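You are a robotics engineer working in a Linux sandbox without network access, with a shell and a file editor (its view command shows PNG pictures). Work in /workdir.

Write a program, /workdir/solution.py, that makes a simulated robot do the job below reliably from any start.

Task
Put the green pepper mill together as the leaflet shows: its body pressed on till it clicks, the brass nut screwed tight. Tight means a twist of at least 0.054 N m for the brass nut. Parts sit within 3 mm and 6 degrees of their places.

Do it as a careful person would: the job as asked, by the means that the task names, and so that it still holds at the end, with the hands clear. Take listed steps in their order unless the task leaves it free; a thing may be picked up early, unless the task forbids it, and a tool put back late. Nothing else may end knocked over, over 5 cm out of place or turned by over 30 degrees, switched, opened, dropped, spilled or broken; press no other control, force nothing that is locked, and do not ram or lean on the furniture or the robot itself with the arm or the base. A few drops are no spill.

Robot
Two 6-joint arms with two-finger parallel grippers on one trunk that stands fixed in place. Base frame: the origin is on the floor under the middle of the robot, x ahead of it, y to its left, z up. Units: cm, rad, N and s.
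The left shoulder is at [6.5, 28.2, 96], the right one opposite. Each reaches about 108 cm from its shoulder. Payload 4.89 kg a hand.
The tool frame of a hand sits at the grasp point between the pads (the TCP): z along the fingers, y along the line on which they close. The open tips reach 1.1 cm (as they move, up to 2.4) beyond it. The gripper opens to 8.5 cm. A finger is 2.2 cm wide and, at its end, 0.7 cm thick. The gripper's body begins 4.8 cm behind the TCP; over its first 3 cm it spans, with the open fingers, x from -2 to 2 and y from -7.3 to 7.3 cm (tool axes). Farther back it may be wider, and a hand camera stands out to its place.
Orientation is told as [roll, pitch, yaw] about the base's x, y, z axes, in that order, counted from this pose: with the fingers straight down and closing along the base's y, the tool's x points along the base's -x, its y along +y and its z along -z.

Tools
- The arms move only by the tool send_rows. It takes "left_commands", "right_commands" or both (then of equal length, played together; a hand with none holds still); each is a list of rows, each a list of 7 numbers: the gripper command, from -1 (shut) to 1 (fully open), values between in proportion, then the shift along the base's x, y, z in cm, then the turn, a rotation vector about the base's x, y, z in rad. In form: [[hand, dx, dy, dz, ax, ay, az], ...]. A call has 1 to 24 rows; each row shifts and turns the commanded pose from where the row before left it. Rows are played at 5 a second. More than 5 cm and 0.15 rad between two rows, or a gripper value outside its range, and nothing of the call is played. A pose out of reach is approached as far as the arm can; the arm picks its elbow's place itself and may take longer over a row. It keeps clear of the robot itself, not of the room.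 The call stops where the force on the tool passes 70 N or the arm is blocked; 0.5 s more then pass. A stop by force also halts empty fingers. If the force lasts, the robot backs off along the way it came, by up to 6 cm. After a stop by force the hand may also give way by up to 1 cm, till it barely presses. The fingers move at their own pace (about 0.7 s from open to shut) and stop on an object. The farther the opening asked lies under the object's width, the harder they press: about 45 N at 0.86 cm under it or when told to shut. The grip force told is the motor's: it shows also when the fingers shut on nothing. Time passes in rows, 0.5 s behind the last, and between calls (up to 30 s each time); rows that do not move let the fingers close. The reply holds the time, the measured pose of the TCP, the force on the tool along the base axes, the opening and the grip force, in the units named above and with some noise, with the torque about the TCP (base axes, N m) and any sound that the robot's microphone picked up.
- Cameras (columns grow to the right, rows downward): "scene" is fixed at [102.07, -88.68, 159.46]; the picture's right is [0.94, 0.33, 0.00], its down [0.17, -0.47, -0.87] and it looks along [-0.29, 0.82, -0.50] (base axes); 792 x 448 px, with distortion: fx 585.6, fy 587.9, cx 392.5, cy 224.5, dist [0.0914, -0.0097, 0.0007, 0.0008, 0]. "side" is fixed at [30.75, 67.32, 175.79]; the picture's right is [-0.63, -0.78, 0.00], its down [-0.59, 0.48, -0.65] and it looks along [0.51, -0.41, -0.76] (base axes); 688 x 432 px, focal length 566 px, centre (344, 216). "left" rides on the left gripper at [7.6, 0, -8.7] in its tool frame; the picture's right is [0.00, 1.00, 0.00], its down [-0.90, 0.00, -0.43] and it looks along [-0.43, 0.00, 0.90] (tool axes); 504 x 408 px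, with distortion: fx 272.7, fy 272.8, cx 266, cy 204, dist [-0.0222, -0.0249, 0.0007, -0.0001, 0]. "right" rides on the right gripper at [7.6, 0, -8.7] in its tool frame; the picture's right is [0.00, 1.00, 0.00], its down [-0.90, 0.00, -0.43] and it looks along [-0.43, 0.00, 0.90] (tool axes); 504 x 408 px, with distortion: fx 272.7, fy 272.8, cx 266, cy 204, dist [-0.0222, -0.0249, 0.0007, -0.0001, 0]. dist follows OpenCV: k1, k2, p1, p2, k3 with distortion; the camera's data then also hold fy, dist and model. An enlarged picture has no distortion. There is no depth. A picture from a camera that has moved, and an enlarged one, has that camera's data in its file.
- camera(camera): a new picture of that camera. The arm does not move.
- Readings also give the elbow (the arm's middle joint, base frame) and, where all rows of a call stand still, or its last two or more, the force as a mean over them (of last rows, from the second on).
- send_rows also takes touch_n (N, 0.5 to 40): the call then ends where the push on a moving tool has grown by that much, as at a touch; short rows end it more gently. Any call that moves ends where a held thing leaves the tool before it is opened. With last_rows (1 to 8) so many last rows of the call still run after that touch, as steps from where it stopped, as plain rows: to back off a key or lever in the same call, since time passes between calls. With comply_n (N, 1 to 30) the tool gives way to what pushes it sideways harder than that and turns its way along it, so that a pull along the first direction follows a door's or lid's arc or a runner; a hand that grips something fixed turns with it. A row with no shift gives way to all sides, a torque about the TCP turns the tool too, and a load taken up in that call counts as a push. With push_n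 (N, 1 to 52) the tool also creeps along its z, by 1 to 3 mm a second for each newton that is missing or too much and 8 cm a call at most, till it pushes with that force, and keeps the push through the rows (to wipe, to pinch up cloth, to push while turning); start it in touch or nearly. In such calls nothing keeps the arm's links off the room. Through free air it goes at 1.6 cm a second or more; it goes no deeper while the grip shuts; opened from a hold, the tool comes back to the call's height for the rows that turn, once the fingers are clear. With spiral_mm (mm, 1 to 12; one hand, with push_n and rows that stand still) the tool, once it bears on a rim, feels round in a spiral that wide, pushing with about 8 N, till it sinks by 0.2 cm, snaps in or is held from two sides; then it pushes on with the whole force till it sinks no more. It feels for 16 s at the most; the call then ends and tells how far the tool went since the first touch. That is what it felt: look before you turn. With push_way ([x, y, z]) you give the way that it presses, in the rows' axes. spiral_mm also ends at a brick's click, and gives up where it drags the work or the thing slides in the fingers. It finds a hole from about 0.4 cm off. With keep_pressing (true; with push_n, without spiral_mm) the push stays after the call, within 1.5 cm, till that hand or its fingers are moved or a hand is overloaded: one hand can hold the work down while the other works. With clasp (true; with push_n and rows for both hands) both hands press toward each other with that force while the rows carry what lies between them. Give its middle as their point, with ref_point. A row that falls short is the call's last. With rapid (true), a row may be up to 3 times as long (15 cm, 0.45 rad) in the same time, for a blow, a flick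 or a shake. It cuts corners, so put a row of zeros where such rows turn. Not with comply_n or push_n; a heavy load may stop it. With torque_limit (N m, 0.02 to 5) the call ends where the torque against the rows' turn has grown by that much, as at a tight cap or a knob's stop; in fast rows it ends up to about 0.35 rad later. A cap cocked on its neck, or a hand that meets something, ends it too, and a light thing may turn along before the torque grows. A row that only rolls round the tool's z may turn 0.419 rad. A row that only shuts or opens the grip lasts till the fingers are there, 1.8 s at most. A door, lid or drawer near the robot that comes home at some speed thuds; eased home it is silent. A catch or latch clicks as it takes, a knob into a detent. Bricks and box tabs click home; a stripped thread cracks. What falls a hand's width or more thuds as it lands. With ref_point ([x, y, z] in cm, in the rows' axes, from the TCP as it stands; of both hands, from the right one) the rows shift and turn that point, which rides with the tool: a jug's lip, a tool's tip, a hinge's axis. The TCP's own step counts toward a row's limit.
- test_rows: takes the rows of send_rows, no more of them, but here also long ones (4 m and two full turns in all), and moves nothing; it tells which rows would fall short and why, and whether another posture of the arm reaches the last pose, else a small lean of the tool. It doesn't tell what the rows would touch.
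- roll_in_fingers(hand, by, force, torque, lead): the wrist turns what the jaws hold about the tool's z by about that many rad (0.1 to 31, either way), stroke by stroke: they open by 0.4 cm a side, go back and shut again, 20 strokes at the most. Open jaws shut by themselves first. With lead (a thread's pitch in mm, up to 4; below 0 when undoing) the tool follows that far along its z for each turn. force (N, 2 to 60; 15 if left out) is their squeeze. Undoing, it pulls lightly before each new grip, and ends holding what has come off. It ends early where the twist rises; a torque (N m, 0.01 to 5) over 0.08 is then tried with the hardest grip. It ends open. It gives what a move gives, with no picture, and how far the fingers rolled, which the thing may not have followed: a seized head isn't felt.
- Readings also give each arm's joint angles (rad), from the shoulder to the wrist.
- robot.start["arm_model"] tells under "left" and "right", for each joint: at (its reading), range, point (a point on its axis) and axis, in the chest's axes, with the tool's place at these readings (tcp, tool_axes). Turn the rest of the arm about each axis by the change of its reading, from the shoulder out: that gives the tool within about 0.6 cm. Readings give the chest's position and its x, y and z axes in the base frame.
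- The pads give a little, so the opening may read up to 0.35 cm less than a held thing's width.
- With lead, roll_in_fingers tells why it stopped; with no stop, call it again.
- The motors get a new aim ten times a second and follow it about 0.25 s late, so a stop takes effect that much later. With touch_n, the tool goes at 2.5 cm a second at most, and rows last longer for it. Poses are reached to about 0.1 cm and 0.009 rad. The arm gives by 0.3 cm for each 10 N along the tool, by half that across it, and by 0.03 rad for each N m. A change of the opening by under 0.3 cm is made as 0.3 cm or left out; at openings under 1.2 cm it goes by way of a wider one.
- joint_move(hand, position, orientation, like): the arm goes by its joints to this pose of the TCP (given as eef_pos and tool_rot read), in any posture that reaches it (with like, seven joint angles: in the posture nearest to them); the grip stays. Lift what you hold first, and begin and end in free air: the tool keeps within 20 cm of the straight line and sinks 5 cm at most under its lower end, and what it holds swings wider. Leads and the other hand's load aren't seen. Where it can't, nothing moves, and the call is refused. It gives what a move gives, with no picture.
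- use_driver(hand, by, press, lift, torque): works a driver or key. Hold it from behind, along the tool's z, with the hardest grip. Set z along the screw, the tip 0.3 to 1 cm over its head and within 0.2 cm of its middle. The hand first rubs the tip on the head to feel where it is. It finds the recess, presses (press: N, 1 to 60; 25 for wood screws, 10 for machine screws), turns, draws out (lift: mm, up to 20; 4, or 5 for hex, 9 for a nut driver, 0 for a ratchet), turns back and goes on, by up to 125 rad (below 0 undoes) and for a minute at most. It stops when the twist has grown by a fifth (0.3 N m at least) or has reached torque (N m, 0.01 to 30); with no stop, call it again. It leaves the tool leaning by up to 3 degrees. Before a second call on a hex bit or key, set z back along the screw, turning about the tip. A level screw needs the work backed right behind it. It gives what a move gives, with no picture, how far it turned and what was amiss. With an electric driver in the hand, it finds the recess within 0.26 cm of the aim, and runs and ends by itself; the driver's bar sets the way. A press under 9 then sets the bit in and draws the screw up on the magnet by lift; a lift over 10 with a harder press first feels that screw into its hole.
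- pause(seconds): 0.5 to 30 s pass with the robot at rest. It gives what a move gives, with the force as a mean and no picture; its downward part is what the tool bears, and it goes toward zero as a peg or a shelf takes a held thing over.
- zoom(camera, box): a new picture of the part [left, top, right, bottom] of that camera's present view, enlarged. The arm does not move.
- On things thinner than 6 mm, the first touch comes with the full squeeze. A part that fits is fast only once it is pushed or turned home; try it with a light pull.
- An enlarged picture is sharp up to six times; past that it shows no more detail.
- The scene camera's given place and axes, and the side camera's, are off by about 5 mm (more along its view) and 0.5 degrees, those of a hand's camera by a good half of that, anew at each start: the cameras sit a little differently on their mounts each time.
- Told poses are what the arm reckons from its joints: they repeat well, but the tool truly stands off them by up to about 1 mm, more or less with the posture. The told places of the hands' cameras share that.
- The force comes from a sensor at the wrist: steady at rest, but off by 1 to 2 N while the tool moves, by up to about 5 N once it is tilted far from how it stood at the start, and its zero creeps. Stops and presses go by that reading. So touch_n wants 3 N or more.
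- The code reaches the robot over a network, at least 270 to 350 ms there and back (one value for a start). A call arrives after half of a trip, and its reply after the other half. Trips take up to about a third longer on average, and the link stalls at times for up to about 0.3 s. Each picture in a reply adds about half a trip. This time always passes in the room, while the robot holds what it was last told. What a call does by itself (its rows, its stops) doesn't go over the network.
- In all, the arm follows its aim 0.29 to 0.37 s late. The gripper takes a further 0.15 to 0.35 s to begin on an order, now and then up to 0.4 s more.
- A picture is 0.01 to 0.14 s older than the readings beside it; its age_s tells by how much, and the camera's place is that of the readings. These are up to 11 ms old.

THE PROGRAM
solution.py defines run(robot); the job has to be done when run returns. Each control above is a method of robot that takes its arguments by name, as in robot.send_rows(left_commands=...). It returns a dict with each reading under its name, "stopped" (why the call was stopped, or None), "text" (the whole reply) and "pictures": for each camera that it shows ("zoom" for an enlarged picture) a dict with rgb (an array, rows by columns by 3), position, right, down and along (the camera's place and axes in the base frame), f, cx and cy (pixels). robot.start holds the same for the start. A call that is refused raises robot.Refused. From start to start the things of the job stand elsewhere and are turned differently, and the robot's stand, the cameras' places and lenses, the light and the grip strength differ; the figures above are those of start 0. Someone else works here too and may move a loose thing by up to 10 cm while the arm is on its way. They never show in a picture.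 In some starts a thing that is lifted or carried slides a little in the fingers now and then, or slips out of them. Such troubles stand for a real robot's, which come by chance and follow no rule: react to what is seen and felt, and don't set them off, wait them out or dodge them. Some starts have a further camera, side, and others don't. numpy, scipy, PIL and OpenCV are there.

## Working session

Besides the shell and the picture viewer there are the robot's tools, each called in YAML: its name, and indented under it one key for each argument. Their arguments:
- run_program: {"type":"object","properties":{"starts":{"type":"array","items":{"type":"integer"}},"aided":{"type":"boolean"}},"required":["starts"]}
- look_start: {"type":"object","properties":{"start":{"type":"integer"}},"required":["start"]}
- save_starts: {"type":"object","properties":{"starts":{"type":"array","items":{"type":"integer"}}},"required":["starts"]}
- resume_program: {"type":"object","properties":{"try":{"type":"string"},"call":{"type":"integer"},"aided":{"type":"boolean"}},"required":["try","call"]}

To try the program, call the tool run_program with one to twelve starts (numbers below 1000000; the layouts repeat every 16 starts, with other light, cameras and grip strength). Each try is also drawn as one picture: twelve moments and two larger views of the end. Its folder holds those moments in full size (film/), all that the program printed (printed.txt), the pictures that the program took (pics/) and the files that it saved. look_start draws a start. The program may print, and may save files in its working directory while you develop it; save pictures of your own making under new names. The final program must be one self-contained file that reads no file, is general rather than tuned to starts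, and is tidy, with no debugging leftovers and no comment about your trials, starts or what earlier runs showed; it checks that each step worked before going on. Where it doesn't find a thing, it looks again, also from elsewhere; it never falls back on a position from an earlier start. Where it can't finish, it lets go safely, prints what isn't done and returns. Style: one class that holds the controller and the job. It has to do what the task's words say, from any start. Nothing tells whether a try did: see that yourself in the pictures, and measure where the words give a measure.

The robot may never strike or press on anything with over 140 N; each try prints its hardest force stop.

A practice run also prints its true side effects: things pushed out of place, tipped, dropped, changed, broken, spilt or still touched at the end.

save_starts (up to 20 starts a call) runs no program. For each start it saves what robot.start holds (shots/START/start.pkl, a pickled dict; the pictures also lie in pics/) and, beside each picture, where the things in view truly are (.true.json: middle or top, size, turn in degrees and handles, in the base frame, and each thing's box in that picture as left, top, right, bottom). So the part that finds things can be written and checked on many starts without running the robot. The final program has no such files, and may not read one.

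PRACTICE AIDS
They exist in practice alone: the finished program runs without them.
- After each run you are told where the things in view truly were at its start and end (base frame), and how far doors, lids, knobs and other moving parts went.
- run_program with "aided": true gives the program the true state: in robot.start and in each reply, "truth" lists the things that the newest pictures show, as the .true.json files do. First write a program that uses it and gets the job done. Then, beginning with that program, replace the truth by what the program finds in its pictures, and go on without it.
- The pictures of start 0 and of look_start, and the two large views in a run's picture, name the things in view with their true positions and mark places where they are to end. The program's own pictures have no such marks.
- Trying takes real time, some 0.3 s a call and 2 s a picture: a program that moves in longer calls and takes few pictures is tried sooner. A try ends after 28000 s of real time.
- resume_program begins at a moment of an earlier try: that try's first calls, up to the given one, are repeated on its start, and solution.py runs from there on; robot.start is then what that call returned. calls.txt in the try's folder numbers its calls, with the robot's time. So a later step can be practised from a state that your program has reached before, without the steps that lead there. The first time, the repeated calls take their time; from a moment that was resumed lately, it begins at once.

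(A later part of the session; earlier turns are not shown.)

```bash
cd /workdir && cat src/a_head.py src/a_shapes.py src/b_geom.py src/c_cam.py
```

```text
"""Assembles the pepper mill: foot, shaft, ring, spring, body, guide, top, nut.

Lengths are in cm. A pose is a 4 x 4 matrix in the base frame. A part's own
frame has its origin in the middle of its underside and z along its axis.
"""
import functools
import itertools

import cv2
import numpy as np
from scipy import ndimage
from scipy.optimize import least_squares
from scipy.sparse.csgraph import dijkstra
from scipy.spatial.transform import Rotation

SIDE = {"left": 1, "right": -1}
OTHER = {"left": "right", "right": "left"}
UP = np.array([0.0, 0.0, 1.0])
DOWNWARD = np.diag([-1.0, 1.0, -1.0, 1.0])
FULL_OPENING = 8.5
PAD_HALF_WIDTH = 1.1

# Half-sections of the parts: corners (radius, height, whether the corner shows as a line).
PROFILE = {
    "foot": [(1.6, 0, 0), (3.1, 0, 1), (3.1, 0.2, 1), (3.1, 1.48, 1), (3.0, 1.6, 1), (2.25, 1.6, 0), (2.25, 2.5, 1),
             (2.14, 2.6, 1), (1.94, 2.6, 1), (1.84, 2.5, 1), (1.84, 1.6, 0), (1.48, 1.6, 1)],
    "shaft": [(0, 0, 0), (0.3, 0, 0), (0.3, 1.1, 0), (1.1, 1.1, 1), (0.72, 2.7, 1), (0.32, 2.7, 0), (0.32, 16.5, 0),
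              (0.2, 16.9, 0), (0.2, 17.9, 0), (0.12, 18, 0), (0, 18, 0)],
    "ring": [(1.33, 0, 1), (1.79, 0, 1), (1.8, 1.8, 1), (1.04, 1.8, 1), (0.94, 1.6, 1)],
    "spring": [(0, 0, 0), (0.69, 0, 0), (0.69, 2.4, 0), (0, 2.4, 0)],
    "body": [(2.34, 0, 1), (2.76, 0, 1), (2.86, 0.9, 0), (2.79, 1.8, 0), (2.29, 3.8, 0), (2.08, 5.8, 0), (2.09, 7, 0),
             (2.28, 8.8, 0), (2.59, 10.3, 0), (2.6, 10.9, 0), (2.45, 11.2, 1), (1.56, 11.2, 1), (1.49, 11.06, 1),
             (1.45, 3.0, 0), (2.3, 1.2, 0)],
    "guide": [(0.64, 0, 1), (1.29, 0, 0), (1.45, 0.15, 0), (1.45, 1.2, 0), (1.9, 1.2, 1), (1.9, 1.5, 1), (0.9, 1.5, 0),
              (0.9, 2.4, 1), (0.8, 2.5, 1), (0.47, 2.5, 1)],
    "top": [(0, 0, 0), (2.33, 0, 1), (2.35, 0.14, 1), (1.99, 0.53, 0), (2.51, 1.4, 0), (2.76, 2.43, 0), (2.57, 3.3, 0),
            (1.85, 4.08, 0), (0.9, 4.37, 0), (0, 4.4, 0)],
    "nut": [(0, 1, 0), (0.27, 1, 0), (0.27, 0.1, 1), (0.37, 0, 1), (1.07, 0, 1), (1.09, 1.23, 0), (0.8, 1.6, 1),
            (0, 1.6, 0)],
}

# Edges of the fully open pads, in the tool frame.
PAD_LINES = [[(x0, s * y0, z0), (x1, s * y1, z1)] for s in (-1, 1) for (x0, y0, z0), (x1, y1, z1) in (
    ((-1.1, 4.26, -2.62), (-1.1, 4.26, 0.4)), ((1.1, 4.41, -2.62), (1.1, 4.41, 0.4)),
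    ((1.1, 4.92, -2.62), (1.1, 4.92, 0.4)), ((-1.1, 4.28, -2.62), (-1.1, 4.42, -2.62)),
    ((1.1, 4.41, -2.62), (-1.1, 4.41, -2.62)), ((1.0, 4.33, 0.92), (1.0, 4.8, 0.92)))]
HEIGHT = {name: max(corner[1] for corner in profile) for name, profile in PROFILE.items()}
RADIUS = {name: max(corner[0] for corner in profile) for name, profile in PROFILE.items()}

# The leaflet's easel: half its depth and length, its height, and how far behind its middle the top edge lies.
LEAFLET = (9.65, 21.0, 26.5, 5.6)

# Half the length, width and height of the block in which the shaft stands.
RACK = np.array([3.5, 3.0, 0.9])

# Cylinders (radius, bottom, top) that cover each thing.
BANDS = {name: [(RADIUS[name], 0, HEIGHT[name])] for name in PROFILE}
BANDS.update(foot=[(3.1, 0, 1.6), (2.25, 1.6, 2.6)], shaft=[(1.1, 1.1, 2.7), (0.42, 0, 18)], rack=[(4.6, 0, 1.8)],
             body=[(2.86, 0, 3.2), (2.6, 3.2, 11.2)], guide=[(1.9, 0, 1.5), (0.9, 1.5, 2.5)])

# The leaflet's order, and how high above the counter each part comes to rest (the nut: before it is turned).
SEAT = {"foot": 0.0, "shaft": 0.56, "ring": 1.6, "spring": 3.2, "body": 1.65, "guide": 11.6, "top": 13.1, "nut": 18.0}
ORDER = list(SEAT)[1:]
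SHAFT_TIP = SEAT["shaft"] + HEIGHT["shaft"]
SHAFT_IN_RACK = 0.7
FLANGE = 1.35
SQUARE = (0.3, 2.7, 16.5)

# The spring's underside is dark, so its bright patch lies this much higher than it does.
COIL_SHADE = 0.1

# How wide each part is where it is held, and the wider places (bottom, top, width) that serve if need be.
WIDTH = {"foot": 4.5, "shaft": 0.6, "ring": 3.55, "spring": 1.4, "body": 4.25, "guide": 1.8, "top": 5.45, "nut": 2.15}
BULGES = {"guide": [(0, FLANGE, 3.8)], "body": [(0, 1.8, 5.7), (10.3, 11.2, 5.2)]}
SLACK, SQUEEZE, BACK_OFF = 1.6, 0.5, 6.0

# Colours as tones (see there) over those of the counter: middle and spread.
COLOUR = {
    "counter": ((0, 0, 0), (0.35, 0.15, 0.1)), "steel": ((0.4, -0.3, -0.15), (0.35, 0.12, 0.08)),
    "white": ((1.0, -0.33, -0.14), (0.3, 0.15, 0.12)), "green": ((0, -1.15, 0.13), (0.6, 0.35, 0.15)),
    "brass": ((0.15, 0.15, 0.88), (0.6, 0.25, 0.3)), "wood": ((0.53, 0.05, 0.26), (0.25, 0.12, 0.1)),
}
COLOUR_OF = {"foot": "steel", "shaft": "steel", "ring": "white", "spring": "steel", "body": "green",
             "guide": "white", "top": "green", "nut": "brass", "rack": "wood"}

# ------------------------------------------------------------------ geometry

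def shift(x=0.0, y=0.0, z=0.0):
    pose = np.eye(4)
    pose[:3, 3] = x, y, z
    return pose


def turn(axis, angle):
    """Pose, or poses, turned about an axis through the origin."""
    angle = np.asarray(angle, float)
    axis = np.eye(3)["xyz".index(axis)] if isinstance(axis, str) else axis
    pose = np.tile(np.eye(4), angle.shape + (1, 1))
    rotation = Rotation.from_rotvec(angle.reshape(-1, 1) * axis).as_matrix()
    pose[..., :3, :3] = rotation.reshape(angle.shape + (3, 3))
    return pose


def mapped(pose, points):
    """Points (n, 3) of a frame, or of several frames, in the frame above."""
    return points @ np.swapaxes(pose[..., :3, :3], -1, -2) + pose[..., None, :3, 3]


def inverted(pose):
    return np.linalg.inv(pose)


def length(vectors):
    return np.linalg.norm(vectors, axis=-1)


def unit(vectors):
    return vectors / (length(vectors)[..., None] + 1e-12)


def dot(a, b):
    return np.sum(a * b, axis=-1)


def rotation_between(start, end):
    return Rotation.from_matrix(end[..., :3, :3] @ np.swapaxes(start[..., :3, :3], -1, -2)).as_rotvec()


def lean(pose):
    """Angle of a frame's z from the vertical, in degrees."""
    return float(np.degrees(np.arccos(np.clip(pose[2, 2], -1, 1))))


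def is_lying(pose):
    return 10 < lean(pose) < 170


def heading(pose):
    return float(np.arctan2(pose[1, 0], pose[0, 0]))


def pointing(tilt, azimuth):
    """The tool tilted from straight down, camera underneath, toward an azimuth (degrees)."""
    return turn("z", np.radians(azimuth)) @ turn("y", -np.radians(tilt)) @ DOWNWARD


def box(pose, half):
    return "box", inverted(pose), np.array(half, float)


def cylinder(pose, radius, bottom, top):
    return "cylinder", inverted(pose @ shift(z=(bottom + top) / 2)), np.array([radius, (top - bottom) / 2])


def wedge(pose, *size):
    return "wedge", inverted(pose), np.array(size)


def distance(points, solid):
    """Signed distance of points from a box, a cylinder or a wedge."""
    kind, to_local, size = solid
    x, y, z = np.moveaxis(points @ to_local[:3, :3].T + to_local[:3, 3], -1, 0)
    if kind == "cylinder":
        gaps = [np.hypot(x, y) - size[0], abs(z) - size[1]]
    elif kind == "wedge":
        depth, half, height, ridge = size
        slopes = [(s * (x - ridge) * height + (z - height) * (depth - s * ridge)) / np.hypot(depth - s * ridge, height)
                  for s in (-1, 1)]
        gaps = [np.max([*slopes, z - height], axis=0), abs(y) - half]
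    else:
        gaps = [abs(x) - size[0], abs(y) - size[1], abs(z) - size[2]]
    outside = np.sqrt(sum(np.maximum(gap, 0) ** 2 for gap in gaps))
    return outside + np.minimum(functools.reduce(np.maximum, gaps), 0)


# ------------------------------------------------------------- arm and hand

SHOULDER = np.array([6.0, 42.0, 96.0])
UPPER_ARM, FOREARM, WRIST_OFFSET, WRIST_LINK, HAND_LENGTH = 42.5, 39.2, 13.4, 10.0, 24.2
JOINT_LEVER = np.array([70.0, 50.0, 40.0, 25.0, 25.0, 12.0])

# Among the spheres that cover an arm and its hand: the arm's, those below its elbow, the hand's bulky ones.
ARM, LOWER_ARM, BULKY = slice(0, 27), slice(0, 14), slice(27, 41)


def arm_plane(swing):
    forward = np.stack([np.cos(swing), np.sin(swing), np.zeros_like(swing)], -1)
    return forward, np.cross(UP, forward)


def joints_for(side, poses):
    """Swing, shoulder, elbow, wrist pitch, wrist yaw and roll; the elbow is 0 out of reach."""
    x, z = poses[..., :3, 0], poses[..., :3, 2]
    wrist = poses[..., :3, 3] - HAND_LENGTH * z - SHOULDER * [1, side, 1]
    span = np.maximum(length(wrist[..., :2]), WRIST_OFFSET)
    swing = np.arctan2(wrist[..., 1], wrist[..., 0]) + side * np.arcsin(WRIST_OFFSET / span)
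    forward, normal = arm_plane(swing)
    link = unit(np.cross(z, normal))
    reach = wrist - WRIST_LINK * link
    out, up = dot(reach, forward), reach[..., 2]
    elbow = np.arccos(np.clip((out ** 2 + up ** 2 - UPPER_ARM ** 2 - FOREARM ** 2) / (2 * UPPER_ARM * FOREARM), -1, 1))
    shoulder = np.arctan2(out, up) - np.arctan2(FOREARM * np.sin(elbow), UPPER_ARM + FOREARM * np.cos(elbow))
    pitch = np.arctan2(-link[..., 2], dot(link, forward))
    yaw = np.arccos(np.clip(-side * dot(z, normal), -1, 1))
    roll = np.arctan2(side * dot(np.cross(z, link), x), -dot(link, x))
    return np.stack([swing, shoulder, elbow, pitch, yaw, roll], -1)


def arm_at(side, joints):
    """The tool's poses and the centres and radii of spheres that cover the arm."""
    swing, shoulder, elbow, pitch, yaw, roll = (joints[..., i, None] for i in range(6))
    forward, normal = arm_plane(swing[..., 0])
    inward = -side * normal
    base = SHOULDER * [1, side, 1]
    knee = base + UPPER_ARM * (np.sin(shoulder) * forward + np.cos(shoulder) * UP)
    end = knee + FOREARM * (np.sin(shoulder + elbow) * forward + np.cos(shoulder + elbow) * UP)
    link = np.cos(pitch) * forward - np.sin(pitch) * UP
    z = np.cos(yaw) * inward + np.sin(yaw) * np.cross(normal, link)
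    x = -np.cos(roll) * link + side * np.sin(roll) * np.cross(z, link)
    corner = end + WRIST_OFFSET * inward
    wrist = corner + WRIST_LINK * link
    poses = np.tile(np.eye(4), joints.shape[:-1] + (1, 1))
    poses[..., :3, :] = np.stack([x, np.cross(z, x), z, wrist + HAND_LENGTH * z], -1)
    spheres = [(knee + (end - knee) * t + 0.7 * inward, 5.2) for t in np.linspace(0.1, 0.9, 9)]
    spheres += [(end + t * inward, 5.5) for t in (-1.5, 2, 6, 10, 13.4)]
    spheres += [(knee + t * inward, 7.0) for t in (2, 8, 14)]
    spheres += [(corner + t * link, 5.3) for t in (-1.5, 3.5, 7, 11)]
    spheres += [(wrist + t * z, 5.2) for t in (-2, 2, 5.5, 9, 12)] + [(knee + 1.07 * (end - knee), 5.4)]
    return poses, np.stack([c for c, _ in spheres], -2), np.array([r for _, r in spheres])


def joint_room(joints):
    """How far a posture stays from joint limits and singularities, scaled like a gap in cm."""
    _, shoulder, elbow, pitch, yaw, roll = np.moveaxis(joints, -1, 0)
    return np.min([10 * (elbow - 0.2), 10 * (2.7 - elbow), 5 * (yaw - 0.35), 5 * (2.75 - yaw),
                   10 * (2.95 - abs(roll)), 10 * (2.0 - abs(pitch)), 10 * (1.6 - abs(shoulder))], axis=0)


def finger_reach(opening):
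    return float(np.interp(opening, [0, 2, 4, 6, 8.5], [2.45, 2.47, 2.3, 1.94, 1.15]))


@functools.lru_cache(None)
def hand_spheres(opening):
    """Rows of x, y, z and radius in the tool frame; the first rows are the bulky parts."""
    tip, half = finger_reach(opening), opening / 2
    spheres = [(x, y, z, 2.3) for x, z in ((7.6, -9.3), (8.0, -10.6), (4.6, -10.5)) for y in (-0.7, 0.7)]
    spheres += [(-4.1, y, z, 2.1) for y in (-0.6, 0.6) for z in (-9.1, -11.2)]
    spheres += [(0, y, -7.0, 2.6) for y in (-3, 0, 3)] + [(0, 0, -10.5, 4.0)]
    for s in (-1, 1):
        spheres += [(x, s * (half + 0.35), tip - z, 0.4) for x in (-0.75, 0, 0.75) for z in (0.4, 1.3, 2.3, 3.3)]
        spheres += [(x, s * (half + y), tip - 0.05, 0.05) for x in (-1.05, 1.05) for y in (0.05, 0.65)]
        for x in (-0.65, 0.65):
            spheres += [(x, s * (half + 0.85), tip - z, 0.75) for z in (1.5, 2.8)]
            spheres += [(x, s * (half + y), tip - z, 1.2) for y, z in ((1.1, 4.6), (2.2, 5.6))]
            spheres += [(x, s * (3.2 + 0.65 * half), -4.8, 1.5), (x, s * (5.0 + 0.27 * half), -7.4, 1.7)]
    return np.array(spheres, float)


def hand_solids(tool, opening):
    """Boxes for what of the hand may hide things from its own camera."""
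    tip, half = finger_reach(opening), opening / 2
    solids = [box(tool @ shift(z=-7.5), (2.1, 7.5, 2.9))]
    for s in (-1, 1):
        solids.append(box(tool @ shift(0, s * (half + 0.37), tip - 1.9), (1.15, 0.42, 1.95)))
        solids.append(box(tool @ shift(0, s * (half + 1.1), tip - 2.6), (1.2, 0.55, 1.9)))
        solids.append(box(tool @ shift(0, s * (half / 2 + 3.2), tip - 5.8), (2.0, 3.7 - half / 2 + 0.5, 2.1)))
    return solids

# ------------------------------------------------------------------ pictures

def camera_pose(picture):
    pose = shift(*picture["position"])
    axes = np.transpose([picture[axis] for axis in ("right", "down", "along")])
    pose[:3, :3] = Rotation.from_matrix(axes).as_matrix()
    return pose


def project(view, points):
    """Columns, rows and depths of points in a picture."""
    x, y, z = np.moveaxis((points - view["pose"][:3, 3]) @ view["pose"][:3, :3], -1, 0)
    depth = np.maximum(z, 1e-3)
    return view["cx"] - 0.5 + view["f"] * x / depth, view["cy"] - 0.5 + view["f"] * y / depth, z


def rays(view, columns, rows):
    x, y = (columns + 0.5 - view["cx"]) / view["f"], (rows + 0.5 - view["cy"]) / view["f"]
    return np.stack([x, y, np.ones_like(x)], -1) @ view["pose"][:3, :3].T


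def on_level(view, columns, rows, height):
    """Where the rays of these pixels meet a level plane."""
    eye, way = view["pose"][:3, 3], rays(view, columns, rows)
    return eye + way * ((height - eye[2]) / way[..., 2])[..., None]


def sample(image, columns, rows):
    """Bilinear values at a 2-d array of pixel places; zero outside the picture."""
    return cv2.remap(image, columns.astype(np.float32), rows.astype(np.float32), cv2.INTER_LINEAR)


def blur(image, sigma):
    return cv2.GaussianBlur(image, (0, 0), sigma)


def clear_of_hand(view):
    """1 where the picture shows the room, 0 where it shows the hand that bears the camera."""
    if "clear" not in view:
        clear = np.ones(view["rgb"].shape[:2], np.float32)
        corners = np.array(list(itertools.product((-1, 1), repeat=3)))
        for _, to_local, half in hand_solids(view["tool"], view["opening"]):
            columns, rows, depth = project(view, mapped(inverted(to_local), corners * half))
            outline = np.clip(np.stack([columns, rows], -1)[depth > 0.3], -2e4, 2e4)
            cv2.fillConvexPoly(clear, cv2.convexHull(outline.astype(np.int32)), 0)
        view["clear"] = cv2.erode(clear, np.ones((9, 9)))
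    return view["clear"]


def level_grid(xs, ys, height):
    return np.stack(np.meshgrid(xs, ys, [height], indexing="ij"), -1)[:, :, 0]


def from_above(view, image, grid):
    """An image of a view redrawn on a level grid, and where on the grid it is valid."""
    columns, rows, depth = project(view, grid)
    return sample(image, columns, rows), (sample(clear_of_hand(view), columns, rows) > 0.99) & (depth > 1)


def small_motion(values):
    """The pose for three shifts and a rotation vector."""
    pose = shift(*values[:3])
    pose[:3, :3] = Rotation.from_rotvec(values[3:6]).as_matrix()
    return pose


def grain_matches(views, height, search):
    """Pairs of pixels in two views that show the same speck of the counter."""
    step, half = 0.08, 20
    reach = int(search / step)
    grid = level_grid(np.arange(48, 100, step), np.arange(-36, 36, step), height)
    grains = []
    for view in views:
        grey, valid = from_above(view, np.log(view["rgb"].astype(np.float32).mean(2) + 15), grid)
        grain = np.clip(blur(grey, 1.0) - blur(grey, 7.0), -0.12, 0.12)
        grains.append((grain, ndimage.minimum_filter(valid, 2 * (half + reach) + 1, mode="constant")))
    matches = []
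    for (a, (first, first_valid)), (b, (second, second_valid)) in itertools.combinations(enumerate(grains), 2):
        found = []
        for i, j in np.argwhere((first_valid & second_valid)[::36, ::36]) * 36:
            wide = half + reach
            score = cv2.matchTemplate(second[i - wide:i + wide + 1, j - wide:j + wide + 1],
                                      first[i - half:i + half + 1, j - half:j + half + 1], cv2.TM_CCOEFF_NORMED)
            _, best, _, (v, u) = cv2.minMaxLoc(score)
            if best > 0.55 and 0 < u < 2 * reach and 0 < v < 2 * reach:
                offset = [k - reach + peak_offset(*line) for k, line in
                          ((u, score[u - 1:u + 2, v]), (v, score[u, v - 1:v + 2]))]
                found.append([grid[i, j], grid[i, j] + step * np.array([*offset, 0])])
        if len(found) >= 6:
            found = np.array(found)
            matches.append((a, b, project(views[a], found[:, 0])[:2], project(views[b], found[:, 1])[:2]))
    return matches


def peak_offset(before, peak, after):
    return 0.5 * (after - before) / np.maximum(2 * peak - before - after, 1e-9)


def calibrate(views, height):
    """The camera's error on its mount, the counter's height, and how many specks agree on them."""
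    values = np.array([0, 0, 0, 0, 0, 0, height], float)
    spread = np.array([0.4, 0.4, 0.4, 0.008, 0.008, 0.008, 5.0])
    start = values.copy()

    def moved(values):
        return [dict(view, pose=view["told"] @ small_motion(values)) for view in views]

    def gaps(values):
        now = moved(values)
        return np.concatenate([(on_level(now[a], *first, values[6]) - on_level(now[b], *second, values[6]))[:, :2]
                               for a, b, first, second in matches])

    for search in (1.8, 0.5):
        matches = grain_matches(moved(values), values[6], search)
        if not matches:
            return np.eye(4), height, 0
        for scale in (0.3, 0.05):
            values = least_squares(lambda v: np.append(gaps(v), 0.03 * (v - start) / spread), values,
                                   loss="cauchy", f_scale=scale, x_scale=spread).x
    return small_motion(values), values[6], int(np.sum(length(gaps(values)) < 0.1))
```

```bash
cd /workdir && cat src/d_fit.py src/e_find.py
```

```text
# ------------------------------------------------- fitting shapes to pictures

@functools.lru_cache(None)
def section(stack):
    """Filled half-section of stacked parts, 50 cells to the cm, a little shrunk."""
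    image = np.zeros((1100, 200), np.uint8)
    for name, height in stack:
        outline = (np.array(PROFILE[name])[:, :2] + [0, height + 1]) * 50
        cv2.fillPoly(image, [np.round(outline).astype(np.int32)], 1)
    return cv2.erode(image, np.ones((5, 5))) > 0


def profile_edges(profile, eye):
    """Points and tangents of the rims and outlines that a turned shape shows to an eye."""
    corners = np.array(profile)
    start, run = corners[:, :2], np.roll(corners[:, :2], -1, 0) - corners[:, :2]
    normals = unit(run[:, ::-1] * [1, -1])
    away, bearing = np.hypot(eye[0], eye[1]), np.arctan2(eye[1], eye[0])
    points, tangents = [], []
    for k, (radius, height) in enumerate(start):
        angle = bearing + np.linspace(0, 2 * np.pi, int(12 + 22 * radius), endpoint=False)
        before, after = (n[0] * (away * np.cos(angle - bearing) - radius) + n[1] * (eye[2] - height) > 0
                         for n in normals[[k - 1, k]])
        angle = angle[(before | after if corners[k, 2] else before != after) & (radius > 0)]
        points.append(np.stack([radius * np.cos(angle), radius * np.sin(angle), height + 0 * angle], -1))
        tangents.append(np.stack([-np.sin(angle), np.cos(angle), 0 * angle], -1))
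        count = int(round(length(run[k]) / 0.22))
        if normals[k, 0] > 0.05 and count:
            radius, height = (start[k] + run[k] * (np.arange(count)[:, None] + 0.5) / count).T
            cosine = (radius[0] - normals[k, 1] * (eye[2] - height[0]) / normals[k, 0]) / max(away, 1e-6)
            for angle in bearing + np.arccos(cosine) * np.array([-1, 1]) if abs(cosine) < 1 else ():
                points.append(np.stack([radius * np.cos(angle), radius * np.sin(angle), height], -1))
                tangents.append(np.tile(unit(np.append(run[k, 0] * np.array([np.cos(angle), np.sin(angle)]),
                                                       run[k, 1])), (count, 1)))
    return np.concatenate(points), np.concatenate(tangents)


def part_edges(name, eye):
    points, tangents = profile_edges(PROFILE[name], eye)
    if name != "shaft":
        return points, tangents
    half, bottom, top = SQUARE
    turned = (points[:, 2] < bottom + 0.05) | (points[:, 2] > top - 0.05)
    square = np.array([(x, y, z) for x, y in itertools.product((-half, half), repeat=2)
                       for z in np.arange(bottom + 0.3, top, 0.4)
                       if max(x * (eye[0] - x), y * (eye[1] - y)) > 0] or np.zeros((0, 3)))
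    return np.concatenate([points[turned], square]), np.concatenate([tangents[turned], np.tile(UP, (len(square), 1))])


def sight_lines(points, eye, reach):
    steps = np.linspace(0.06, 1, 48) ** 2 * reach + 0.05
    return points[:, None] + unit(eye - points)[:, None] * steps[:, None]


def turned_shape(*stack):
    """The edge model of parts, given as (name, height), that stand on one axis."""
    def edges(eye):
        pieces = [part_edges(name, eye - height * UP) for name, height in stack]
        points = np.concatenate([piece[0] + height * UP for piece, (_, height) in zip(pieces, stack)])
        tangents = np.concatenate([piece[1] for piece in pieces])
        path, filled = sight_lines(points, eye, 9.0), section(stack)
        row = np.clip(np.round((path[..., 2] + 1) * 50), 0, filled.shape[0] - 1).astype(int)
        column = np.clip(np.round(length(path[..., :2]) * 50), 0, filled.shape[1] - 1).astype(int)
        seen = ~filled[row, column].any(1)
        return points[seen], tangents[seen]
    return edges


def wire_shape(lines):
    """The edge model of straight lines, each given by its two ends."""
    points, tangents = [], []
    for start, end in np.array(lines, float):
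        count = max(4, int(length(end - start) / 0.15))
        points.append(start + (end - start) * (np.arange(count)[:, None] + 0.5) / count)
        tangents.append(np.tile(unit(end - start), (count, 1)))
    return lambda eye: (np.concatenate(points), np.concatenate(tangents))


def tones(view):
    """Brightness and two colour differences, on a logarithmic scale."""
    red, green, blue = np.moveaxis(np.log(view["rgb"].astype(np.float32) + 14), -1, 0)
    return np.stack([(red + green + blue) / 3, 2.0 * (red - green), 1.3 * (green - blue)], -1)


def edge_peaks(view, points, tangents, reach):
    """For each model point the way across its edge, and offsets and strengths of picture edges that way."""
    if "slopes" not in view:
        smooth = blur(tones(view), 1.3)
        view["slopes"] = np.gradient(smooth, axis=1), np.gradient(smooth, axis=0)
    across = unit(np.cross(points - view["pose"][:3, 3], tangents))
    pixel = np.median(project(view, points)[2]) / view["f"]
    offsets = np.linspace(-reach, reach, 2 * int(np.clip(reach / pixel, 8, 160)) + 1)
    columns, rows, _ = project(view, points[:, None] + across[:, None] * offsets[:, None])
    way = unit(np.stack([columns[:, -1] - columns[:, 0], rows[:, -1] - rows[:, 0]]).T).T[:, :, None, None]
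    right, down = (sample(slope, columns, rows) for slope in view["slopes"])
    contrast = length(right * way[0] + down * way[1]) - 0.8 * length(down * way[0] - right * way[1])
    before, here, after = contrast[:, :-2], contrast[:, 1:-1], contrast[:, 2:]
    peaks = np.where((here > before) & (here >= after) & (here > 0), here, 0)
    places = offsets[1:-1] + (offsets[1] - offsets[0]) * peak_offset(before, here, after)
    best = np.argsort(-peaks, 1)[:, :8]
    peaks, places = np.take_along_axis(peaks, best, 1), np.take_along_axis(places, best, 1)
    return across, np.where(peaks > 0, places, 9.0), peaks ** 2 / (peaks ** 2 + 0.022 ** 2)


def shown_edges(shape, pose, view, hiders):
    """The model's points and tangents that a picture can show."""
    eye = view["pose"][:3, 3]
    points, tangents = shape(mapped(inverted(pose), eye[None])[0])
    points, tangents = mapped(pose, points), tangents @ pose[:3, :3].T
    columns, rows, depth = project(view, points)
    height, width = view["rgb"].shape[:2]
    shown = (columns > 3) & (columns < width - 4) & (rows > 3) & (rows < height - 4) & (depth > 2)
    path = sight_lines(points, eye, 0.8 * np.median(length(points - eye)))
    for solid in [*hiders, *view.get("hiders", ())]:
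        shown &= distance(path, solid).min(1) > 0
    return points[shown], tangents[shown]


def fit(shape, pose, views, spread, pivot=None, hiders=()):
    """Move a shape onto the edges in pictures.

    spread tells how far it is expected to shift along and to turn about the axes of pivot.
    Gives the pose and its support: the share of the shape's edges that the pictures bear out (nan if all are hidden).
    """
    pivot = pose if pivot is None else pivot
    spread, found, support = np.array(spread, float), np.zeros(6), 0.0
    random = np.random.default_rng(0)

    def placed(values):
        return pivot @ small_motion(values * spread) @ inverted(pivot) @ pose

    for starts, width in ((240, 2.5), (24, 0.6), (1, 0.0)):
        gains, places, strengths = [], [], []
        for view in views:
            points, tangents = shown_edges(shape, placed(found), view, hiders)
            if len(points) < 12:
                continue
            across, arms = unit(np.cross(points - view["pose"][:3, 3], tangents)), points - pivot[:3, 3]
            gain = np.hstack([across @ pivot[:3, :3], np.cross(arms, across) @ pivot[:3, :3]]) * spread
            _, place, strength = edge_peaks(view, points, tangents, 0.15 + width * length(gain).max())
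            gains.append(gain), places.append(place + (gain @ found)[:, None]), strengths.append(strength)
        if not gains:
            return pose, np.nan
        gain, place, strength = (np.concatenate(rows) for rows in (gains, places, strengths))
        if starts > 1:
            some = random.permutation(len(gain))[:160]
            gain, place, strength = gain[some], place[some], strength[some]
        guesses = found + 0.5 * width * random.normal(size=(starts, 6)) * (np.arange(starts) > 0)[:, None]
        for tolerance in np.geomspace(0.04 + 0.05 * width, 0.03, 8):
            for keep in (False, True):
                misses = place - (guesses @ gain.T)[..., None]
                weights = strength * np.exp(-0.5 * (misses / tolerance) ** 2)
                shares = weights.max(-1).mean(-1)
                if keep:
                    order = np.argsort(0.5 * dot(guesses, guesses) - 60 * shares)[:max(1, 2 * len(guesses) // 3)]
                    guesses, support = guesses[order], float(shares[order[0]])
                    continue
                weights *= 60 / len(gain) / tolerance ** 2 / np.maximum(weights.sum(-1, keepdims=True), 1)
                normal = np.einsum("hn,ni,nj->hij", weights.sum(-1), gain, gain, optimize=True) + np.eye(6)
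                guesses = np.linalg.solve(normal, (dot(weights, place) @ gain)[..., None])[..., 0]
        found = guesses[0]
    return placed(found), support


def imprint(shape, pose, view):
    """The edge model of a part as one picture shows it, which is truer than its drawing from that side."""
    points, tangents = shown_edges(shape, pose, view, ())
    if len(points) < 24:
        return shape
    across, places, strengths = edge_peaks(view, points, tangents, 0.15)
    strengths = strengths * np.exp(-0.5 * (places / 0.05) ** 2)
    clear = strengths.max(1) > 0.2
    points = points + across * np.take_along_axis(places, strengths.argmax(1)[:, None], 1)
    edges = mapped(inverted(pose), points[clear]), tangents[clear] @ pose[:3, :3]
    return lambda eye: edges

# ------------------------------------------------ finding things by colour

CELL = 0.25
MAP_X, MAP_Y = np.arange(42, 108, CELL), np.arange(-46, 46, CELL)


def likeness(view, colour):
    if colour not in view:
        middle, spread = COLOUR[colour]
        offset = (blur(tones(view), 0.7) - view["counter tones"] - middle) / spread
        view[colour] = np.exp(-0.5 * dot(offset, offset)).astype(np.float32)
    return view[colour]


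def brightness(view, least):
    """Near 1 where a picture is brighter than the counter by more than least, else 0."""
    return np.clip(3 * (tones(view)[..., 0] - view["counter tones"][0] - least), 0, 1).astype(np.float32)


def colour_map(views, colour, height):
    """How much each cell of a level plane has this colour, over all views that show it."""
    total, count = 0.0, 0.0
    for view in views:
        values, valid = from_above(view, likeness(view, colour), level_grid(MAP_X, MAP_Y, height))
        total, count = total + values * valid, count + valid
    return (total / np.maximum(count, 1)).astype(np.float32)


def patch_scores(colours, half_length, half_width, yaw=0.0, hole=0.0):
    """How well a patch of the colour with round ends stands out at each cell."""
    x, y = np.mgrid[-36:37, -36:37] * CELL
    along, across = x * np.cos(yaw) + y * np.sin(yaw), y * np.cos(yaw) - x * np.sin(yaw)
    radius = np.hypot(np.maximum(abs(along) - half_length + half_width, 0), across)
    inside, around = (radius < half_width) & (radius >= hole), abs(radius - half_width - 1.1) < 0.5
    kernel = inside / inside.sum() - 0.9 * around / around.sum()
    return cv2.filter2D(colours, -1, kernel, borderType=cv2.BORDER_CONSTANT)


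def best_cells(scores, count, least):
    """(score, x, y, layer) of the highest peaks in a stack of score maps."""
    top = scores.max(0)
    cells = np.argwhere((top == ndimage.maximum_filter(top, 21)) & (top > least))
    peaks = [(top[i, j], MAP_X[i], MAP_Y[j], int(scores[:, i, j].argmax())) for i, j in cells]
    return sorted(peaks, reverse=True)[:count]


def upright_sightings(views, name, level):
    special = {"rack": (3.0, [1.8]), "body": (2.2, [2, 5, 8])}
    radius, heights = special.get(name) or (RADIUS[name], [0.65 * HEIGHT[name]])
    maps = [colour_map(views, COLOUR_OF[name], level + height) for height in heights]
    scores = [patch_scores(colours, radius, radius, hole=1.0 * (name == "ring")) for colours in maps]
    return [(score, x, y, None) for score, x, y, _ in best_cells(np.min(scores, 0)[None], 5, 0.08)]


def sightings(views, name, level):
    """Likely places of a thing, best first, as (score, x, y, yaw); yaw is None unless it is long and lies."""
    found = upright_sightings(views, "rack" if name == "shaft" else name, level)
    if name not in ("body", "shaft"):
        return found
    half_width, step = (2.4, 12) if name == "body" else (0.4, 3)
    yaws = np.radians(np.arange(0, 180, step))
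    colours = colour_map(views, COLOUR_OF[name], level + half_width + 0.3)
    scores = np.array([patch_scores(colours, HEIGHT[name] / 2, half_width, yaw) for yaw in yaws])
    if name == "shaft":
        scores *= 2 * blur(colour_map(views, "counter", level), 12)
    lying = [(score, x, y, yaws[k]) for score, x, y, k in best_cells(scores, 3, 0.1)]
    if name == "shaft":
        return found[:1] + lying + found[1:2]
    return sorted(found[:2] + lying[:2], reverse=True, key=lambda sighting: sighting[0])


def rack_pose(views, level):
    """The pose of the shaft's rack, from the edges of its top, or None."""
    corners = RACK * [(1, 1, 2), (1, -1, 2), (-1, -1, 2), (-1, 1, 2)]
    shape = wire_shape(list(zip(corners, np.roll(corners, 1, 0))))
    fits = [fit(shape, shift(x, y, level) @ turn("z", yaw), views, (0.4, 0.4, 0.03, 0, 0, 0.12))
            for _, x, y, _ in sightings(views, "rack", level)[:1] for yaw in np.radians(range(0, 180, 20))]
    return max((found for found in fits if found[1] > 0.12), key=lambda found: found[1], default=[None])[0]


def coil_contrast(view, pose, moves, hiders):
    """For each move of the spring, how much brighter a picture is inside its outline than outside, point by point."""
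    eye, centre = view["pose"][:3, 3], middle("spring", pose)
    points, tangents = shown_edges(turned_shape(("spring", 0.0)), pose, view, hiders)
    if len(points) < 12:
        return np.zeros((len(moves), 0))
    if "coils" not in view:
        size = 2 * int(0.2 * view["f"] / length(centre - eye)) + 1
        gap = cv2.getStructuringElement(cv2.MORPH_ELLIPSE, (size, size))
        view["coils"] = cv2.morphologyEx(brightness(view, 0.35), cv2.MORPH_CLOSE, gap)
    outward = unit(np.cross(points - eye, tangents))
    outward *= np.sign(dot(outward, points - centre))[:, None]
    bands = (np.vstack([points + side * way * outward for way in (0.08, 0.2, 0.32)]) for side in (-1, 1))
    inner, outer = (sample(view["coils"], *project(view, mapped(moves, band + COIL_SHADE * UP))[:2]) for band in bands)
    return inner - outer


def fit_coils(pose, views, reach, hiders):
    """(pose, support) of the resting spring, from its bright patch: its coils are too alike to serve as edges."""
    for span in (2 * reach, 0.4 * reach):
        centre, steps = middle("spring", pose), np.linspace(-span, span, 11)
        turns = turn("z", steps[2:-2] / 2 if is_lying(pose) else [0.0]) @ shift(*-centre)
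        moves = np.concatenate([shift(*centre + [x, y, 0]) @ turns for x in steps for y in steps])
        contrast = np.hstack([coil_contrast(view, pose, moves, hiders) for view in views])
        if not contrast.size:
            return pose, np.nan
        pose = moves[contrast.mean(1).argmax()] @ pose
    return pose, contrast.mean(1).max()


def counter_edge(bare):
    """The x at which the counter begins, from the map of its colour."""
    across = np.percentile(bare[:, abs(MAP_Y) < 25], 65, axis=1)
    return float(MAP_X[np.argmax(ndimage.gaussian_filter1d(across, 2, order=1) * (MAP_X < 85))])


def open_counter(bare):
    """How far each cell lies from the counter's edge and from anything larger than a part."""
    small = cv2.getStructuringElement(cv2.MORPH_ELLIPSE, (45, 45))
    free = cv2.morphologyEx((blur(bare, 1.5) > 0.3).astype(np.uint8), cv2.MORPH_CLOSE, small)
    return ndimage.distance_transform_edt(np.pad(free, 1))[1:-1, 1:-1] * CELL


def leaflet_pose(views, level, edge):
    """The pose of the leaflet's easel on the counter, or None."""
    depth, half, height, ridge = LEAFLET
    bright = [brightness(view, 0.55) for view in views]

    def border(grow):
        """Points round the leaning board, so far outside its edges."""
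        slope = np.array([ridge + depth, 0, height])
        ups, alongs = np.linspace(-grow, length(slope) + grow, 12), np.linspace(-half - grow, half + grow, 12)
        return np.array([[-depth, y, 0] + up * unit(slope) for up in ups for y in alongs
                         if up in ups[[0, -1]] or y in alongs[[0, -1]]])

    def card(poses, points):
        least = np.full((len(poses), len(points)), 2.0)
        for view, image in zip(views, bright):
            values, valid = from_above(view, image, mapped(poses, points))
            least = np.where(valid, np.minimum(least, values), least)
        return np.where(least < 2, least - 0.3, 0).mean(1)

    best = np.array([edge + depth + 5, 0.0, 0.0])
    for margin, spans, counts in ((1.5, (5, 60, 0), (6, 61, 1)), (0.6, (2.4, 2.4, 0.14), (13, 13, 11))):
        trials = best + list(itertools.product(*(np.linspace(-s, s, n) for s, n in zip(spans, counts))))
        poses = turn("z", trials[:, 2])
        poses[:, :3, 3] = trials * [1, 1, 0] + level * UP
        scores = card(poses, border(-margin)) - card(poses, border(margin))
        best = trials[scores.argmax()]
    return poses[scores.argmax()] if scores.max() > 0.2 else None


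@functools.lru_cache(None)
def rests(name):
    """The poses in which a part can rest, over the point under its middle, the most upright first."""
    outline = np.array([(s * r, z) for r, z, _ in PROFILE[name] for s in (-1, 1)], np.float32)
    hull = cv2.convexHull(outline)[:, 0].astype(float)
    middle, poses = np.array([0, HEIGHT[name] / 2]), {}
    for start, end in zip(hull, np.roll(hull, -1, 0)):
        way = unit(end - start)
        normal = np.array([way[1], -way[0]])
        if normal[0] > -1e-6 and -0.3 < (middle - start) @ way < length(end - start) + 0.3:
            angle = np.arctan2(abs(normal[0]), -normal[1])
            poses[angle] = shift(z=(start - middle) @ normal) @ turn("y", angle) @ shift(z=-middle[1])
    poses = [poses[angle] for angle in sorted(poses)]
    return {"shaft": list(filter(is_lying, poses)), "spring": poses[:2]}.get(name, poses)
```

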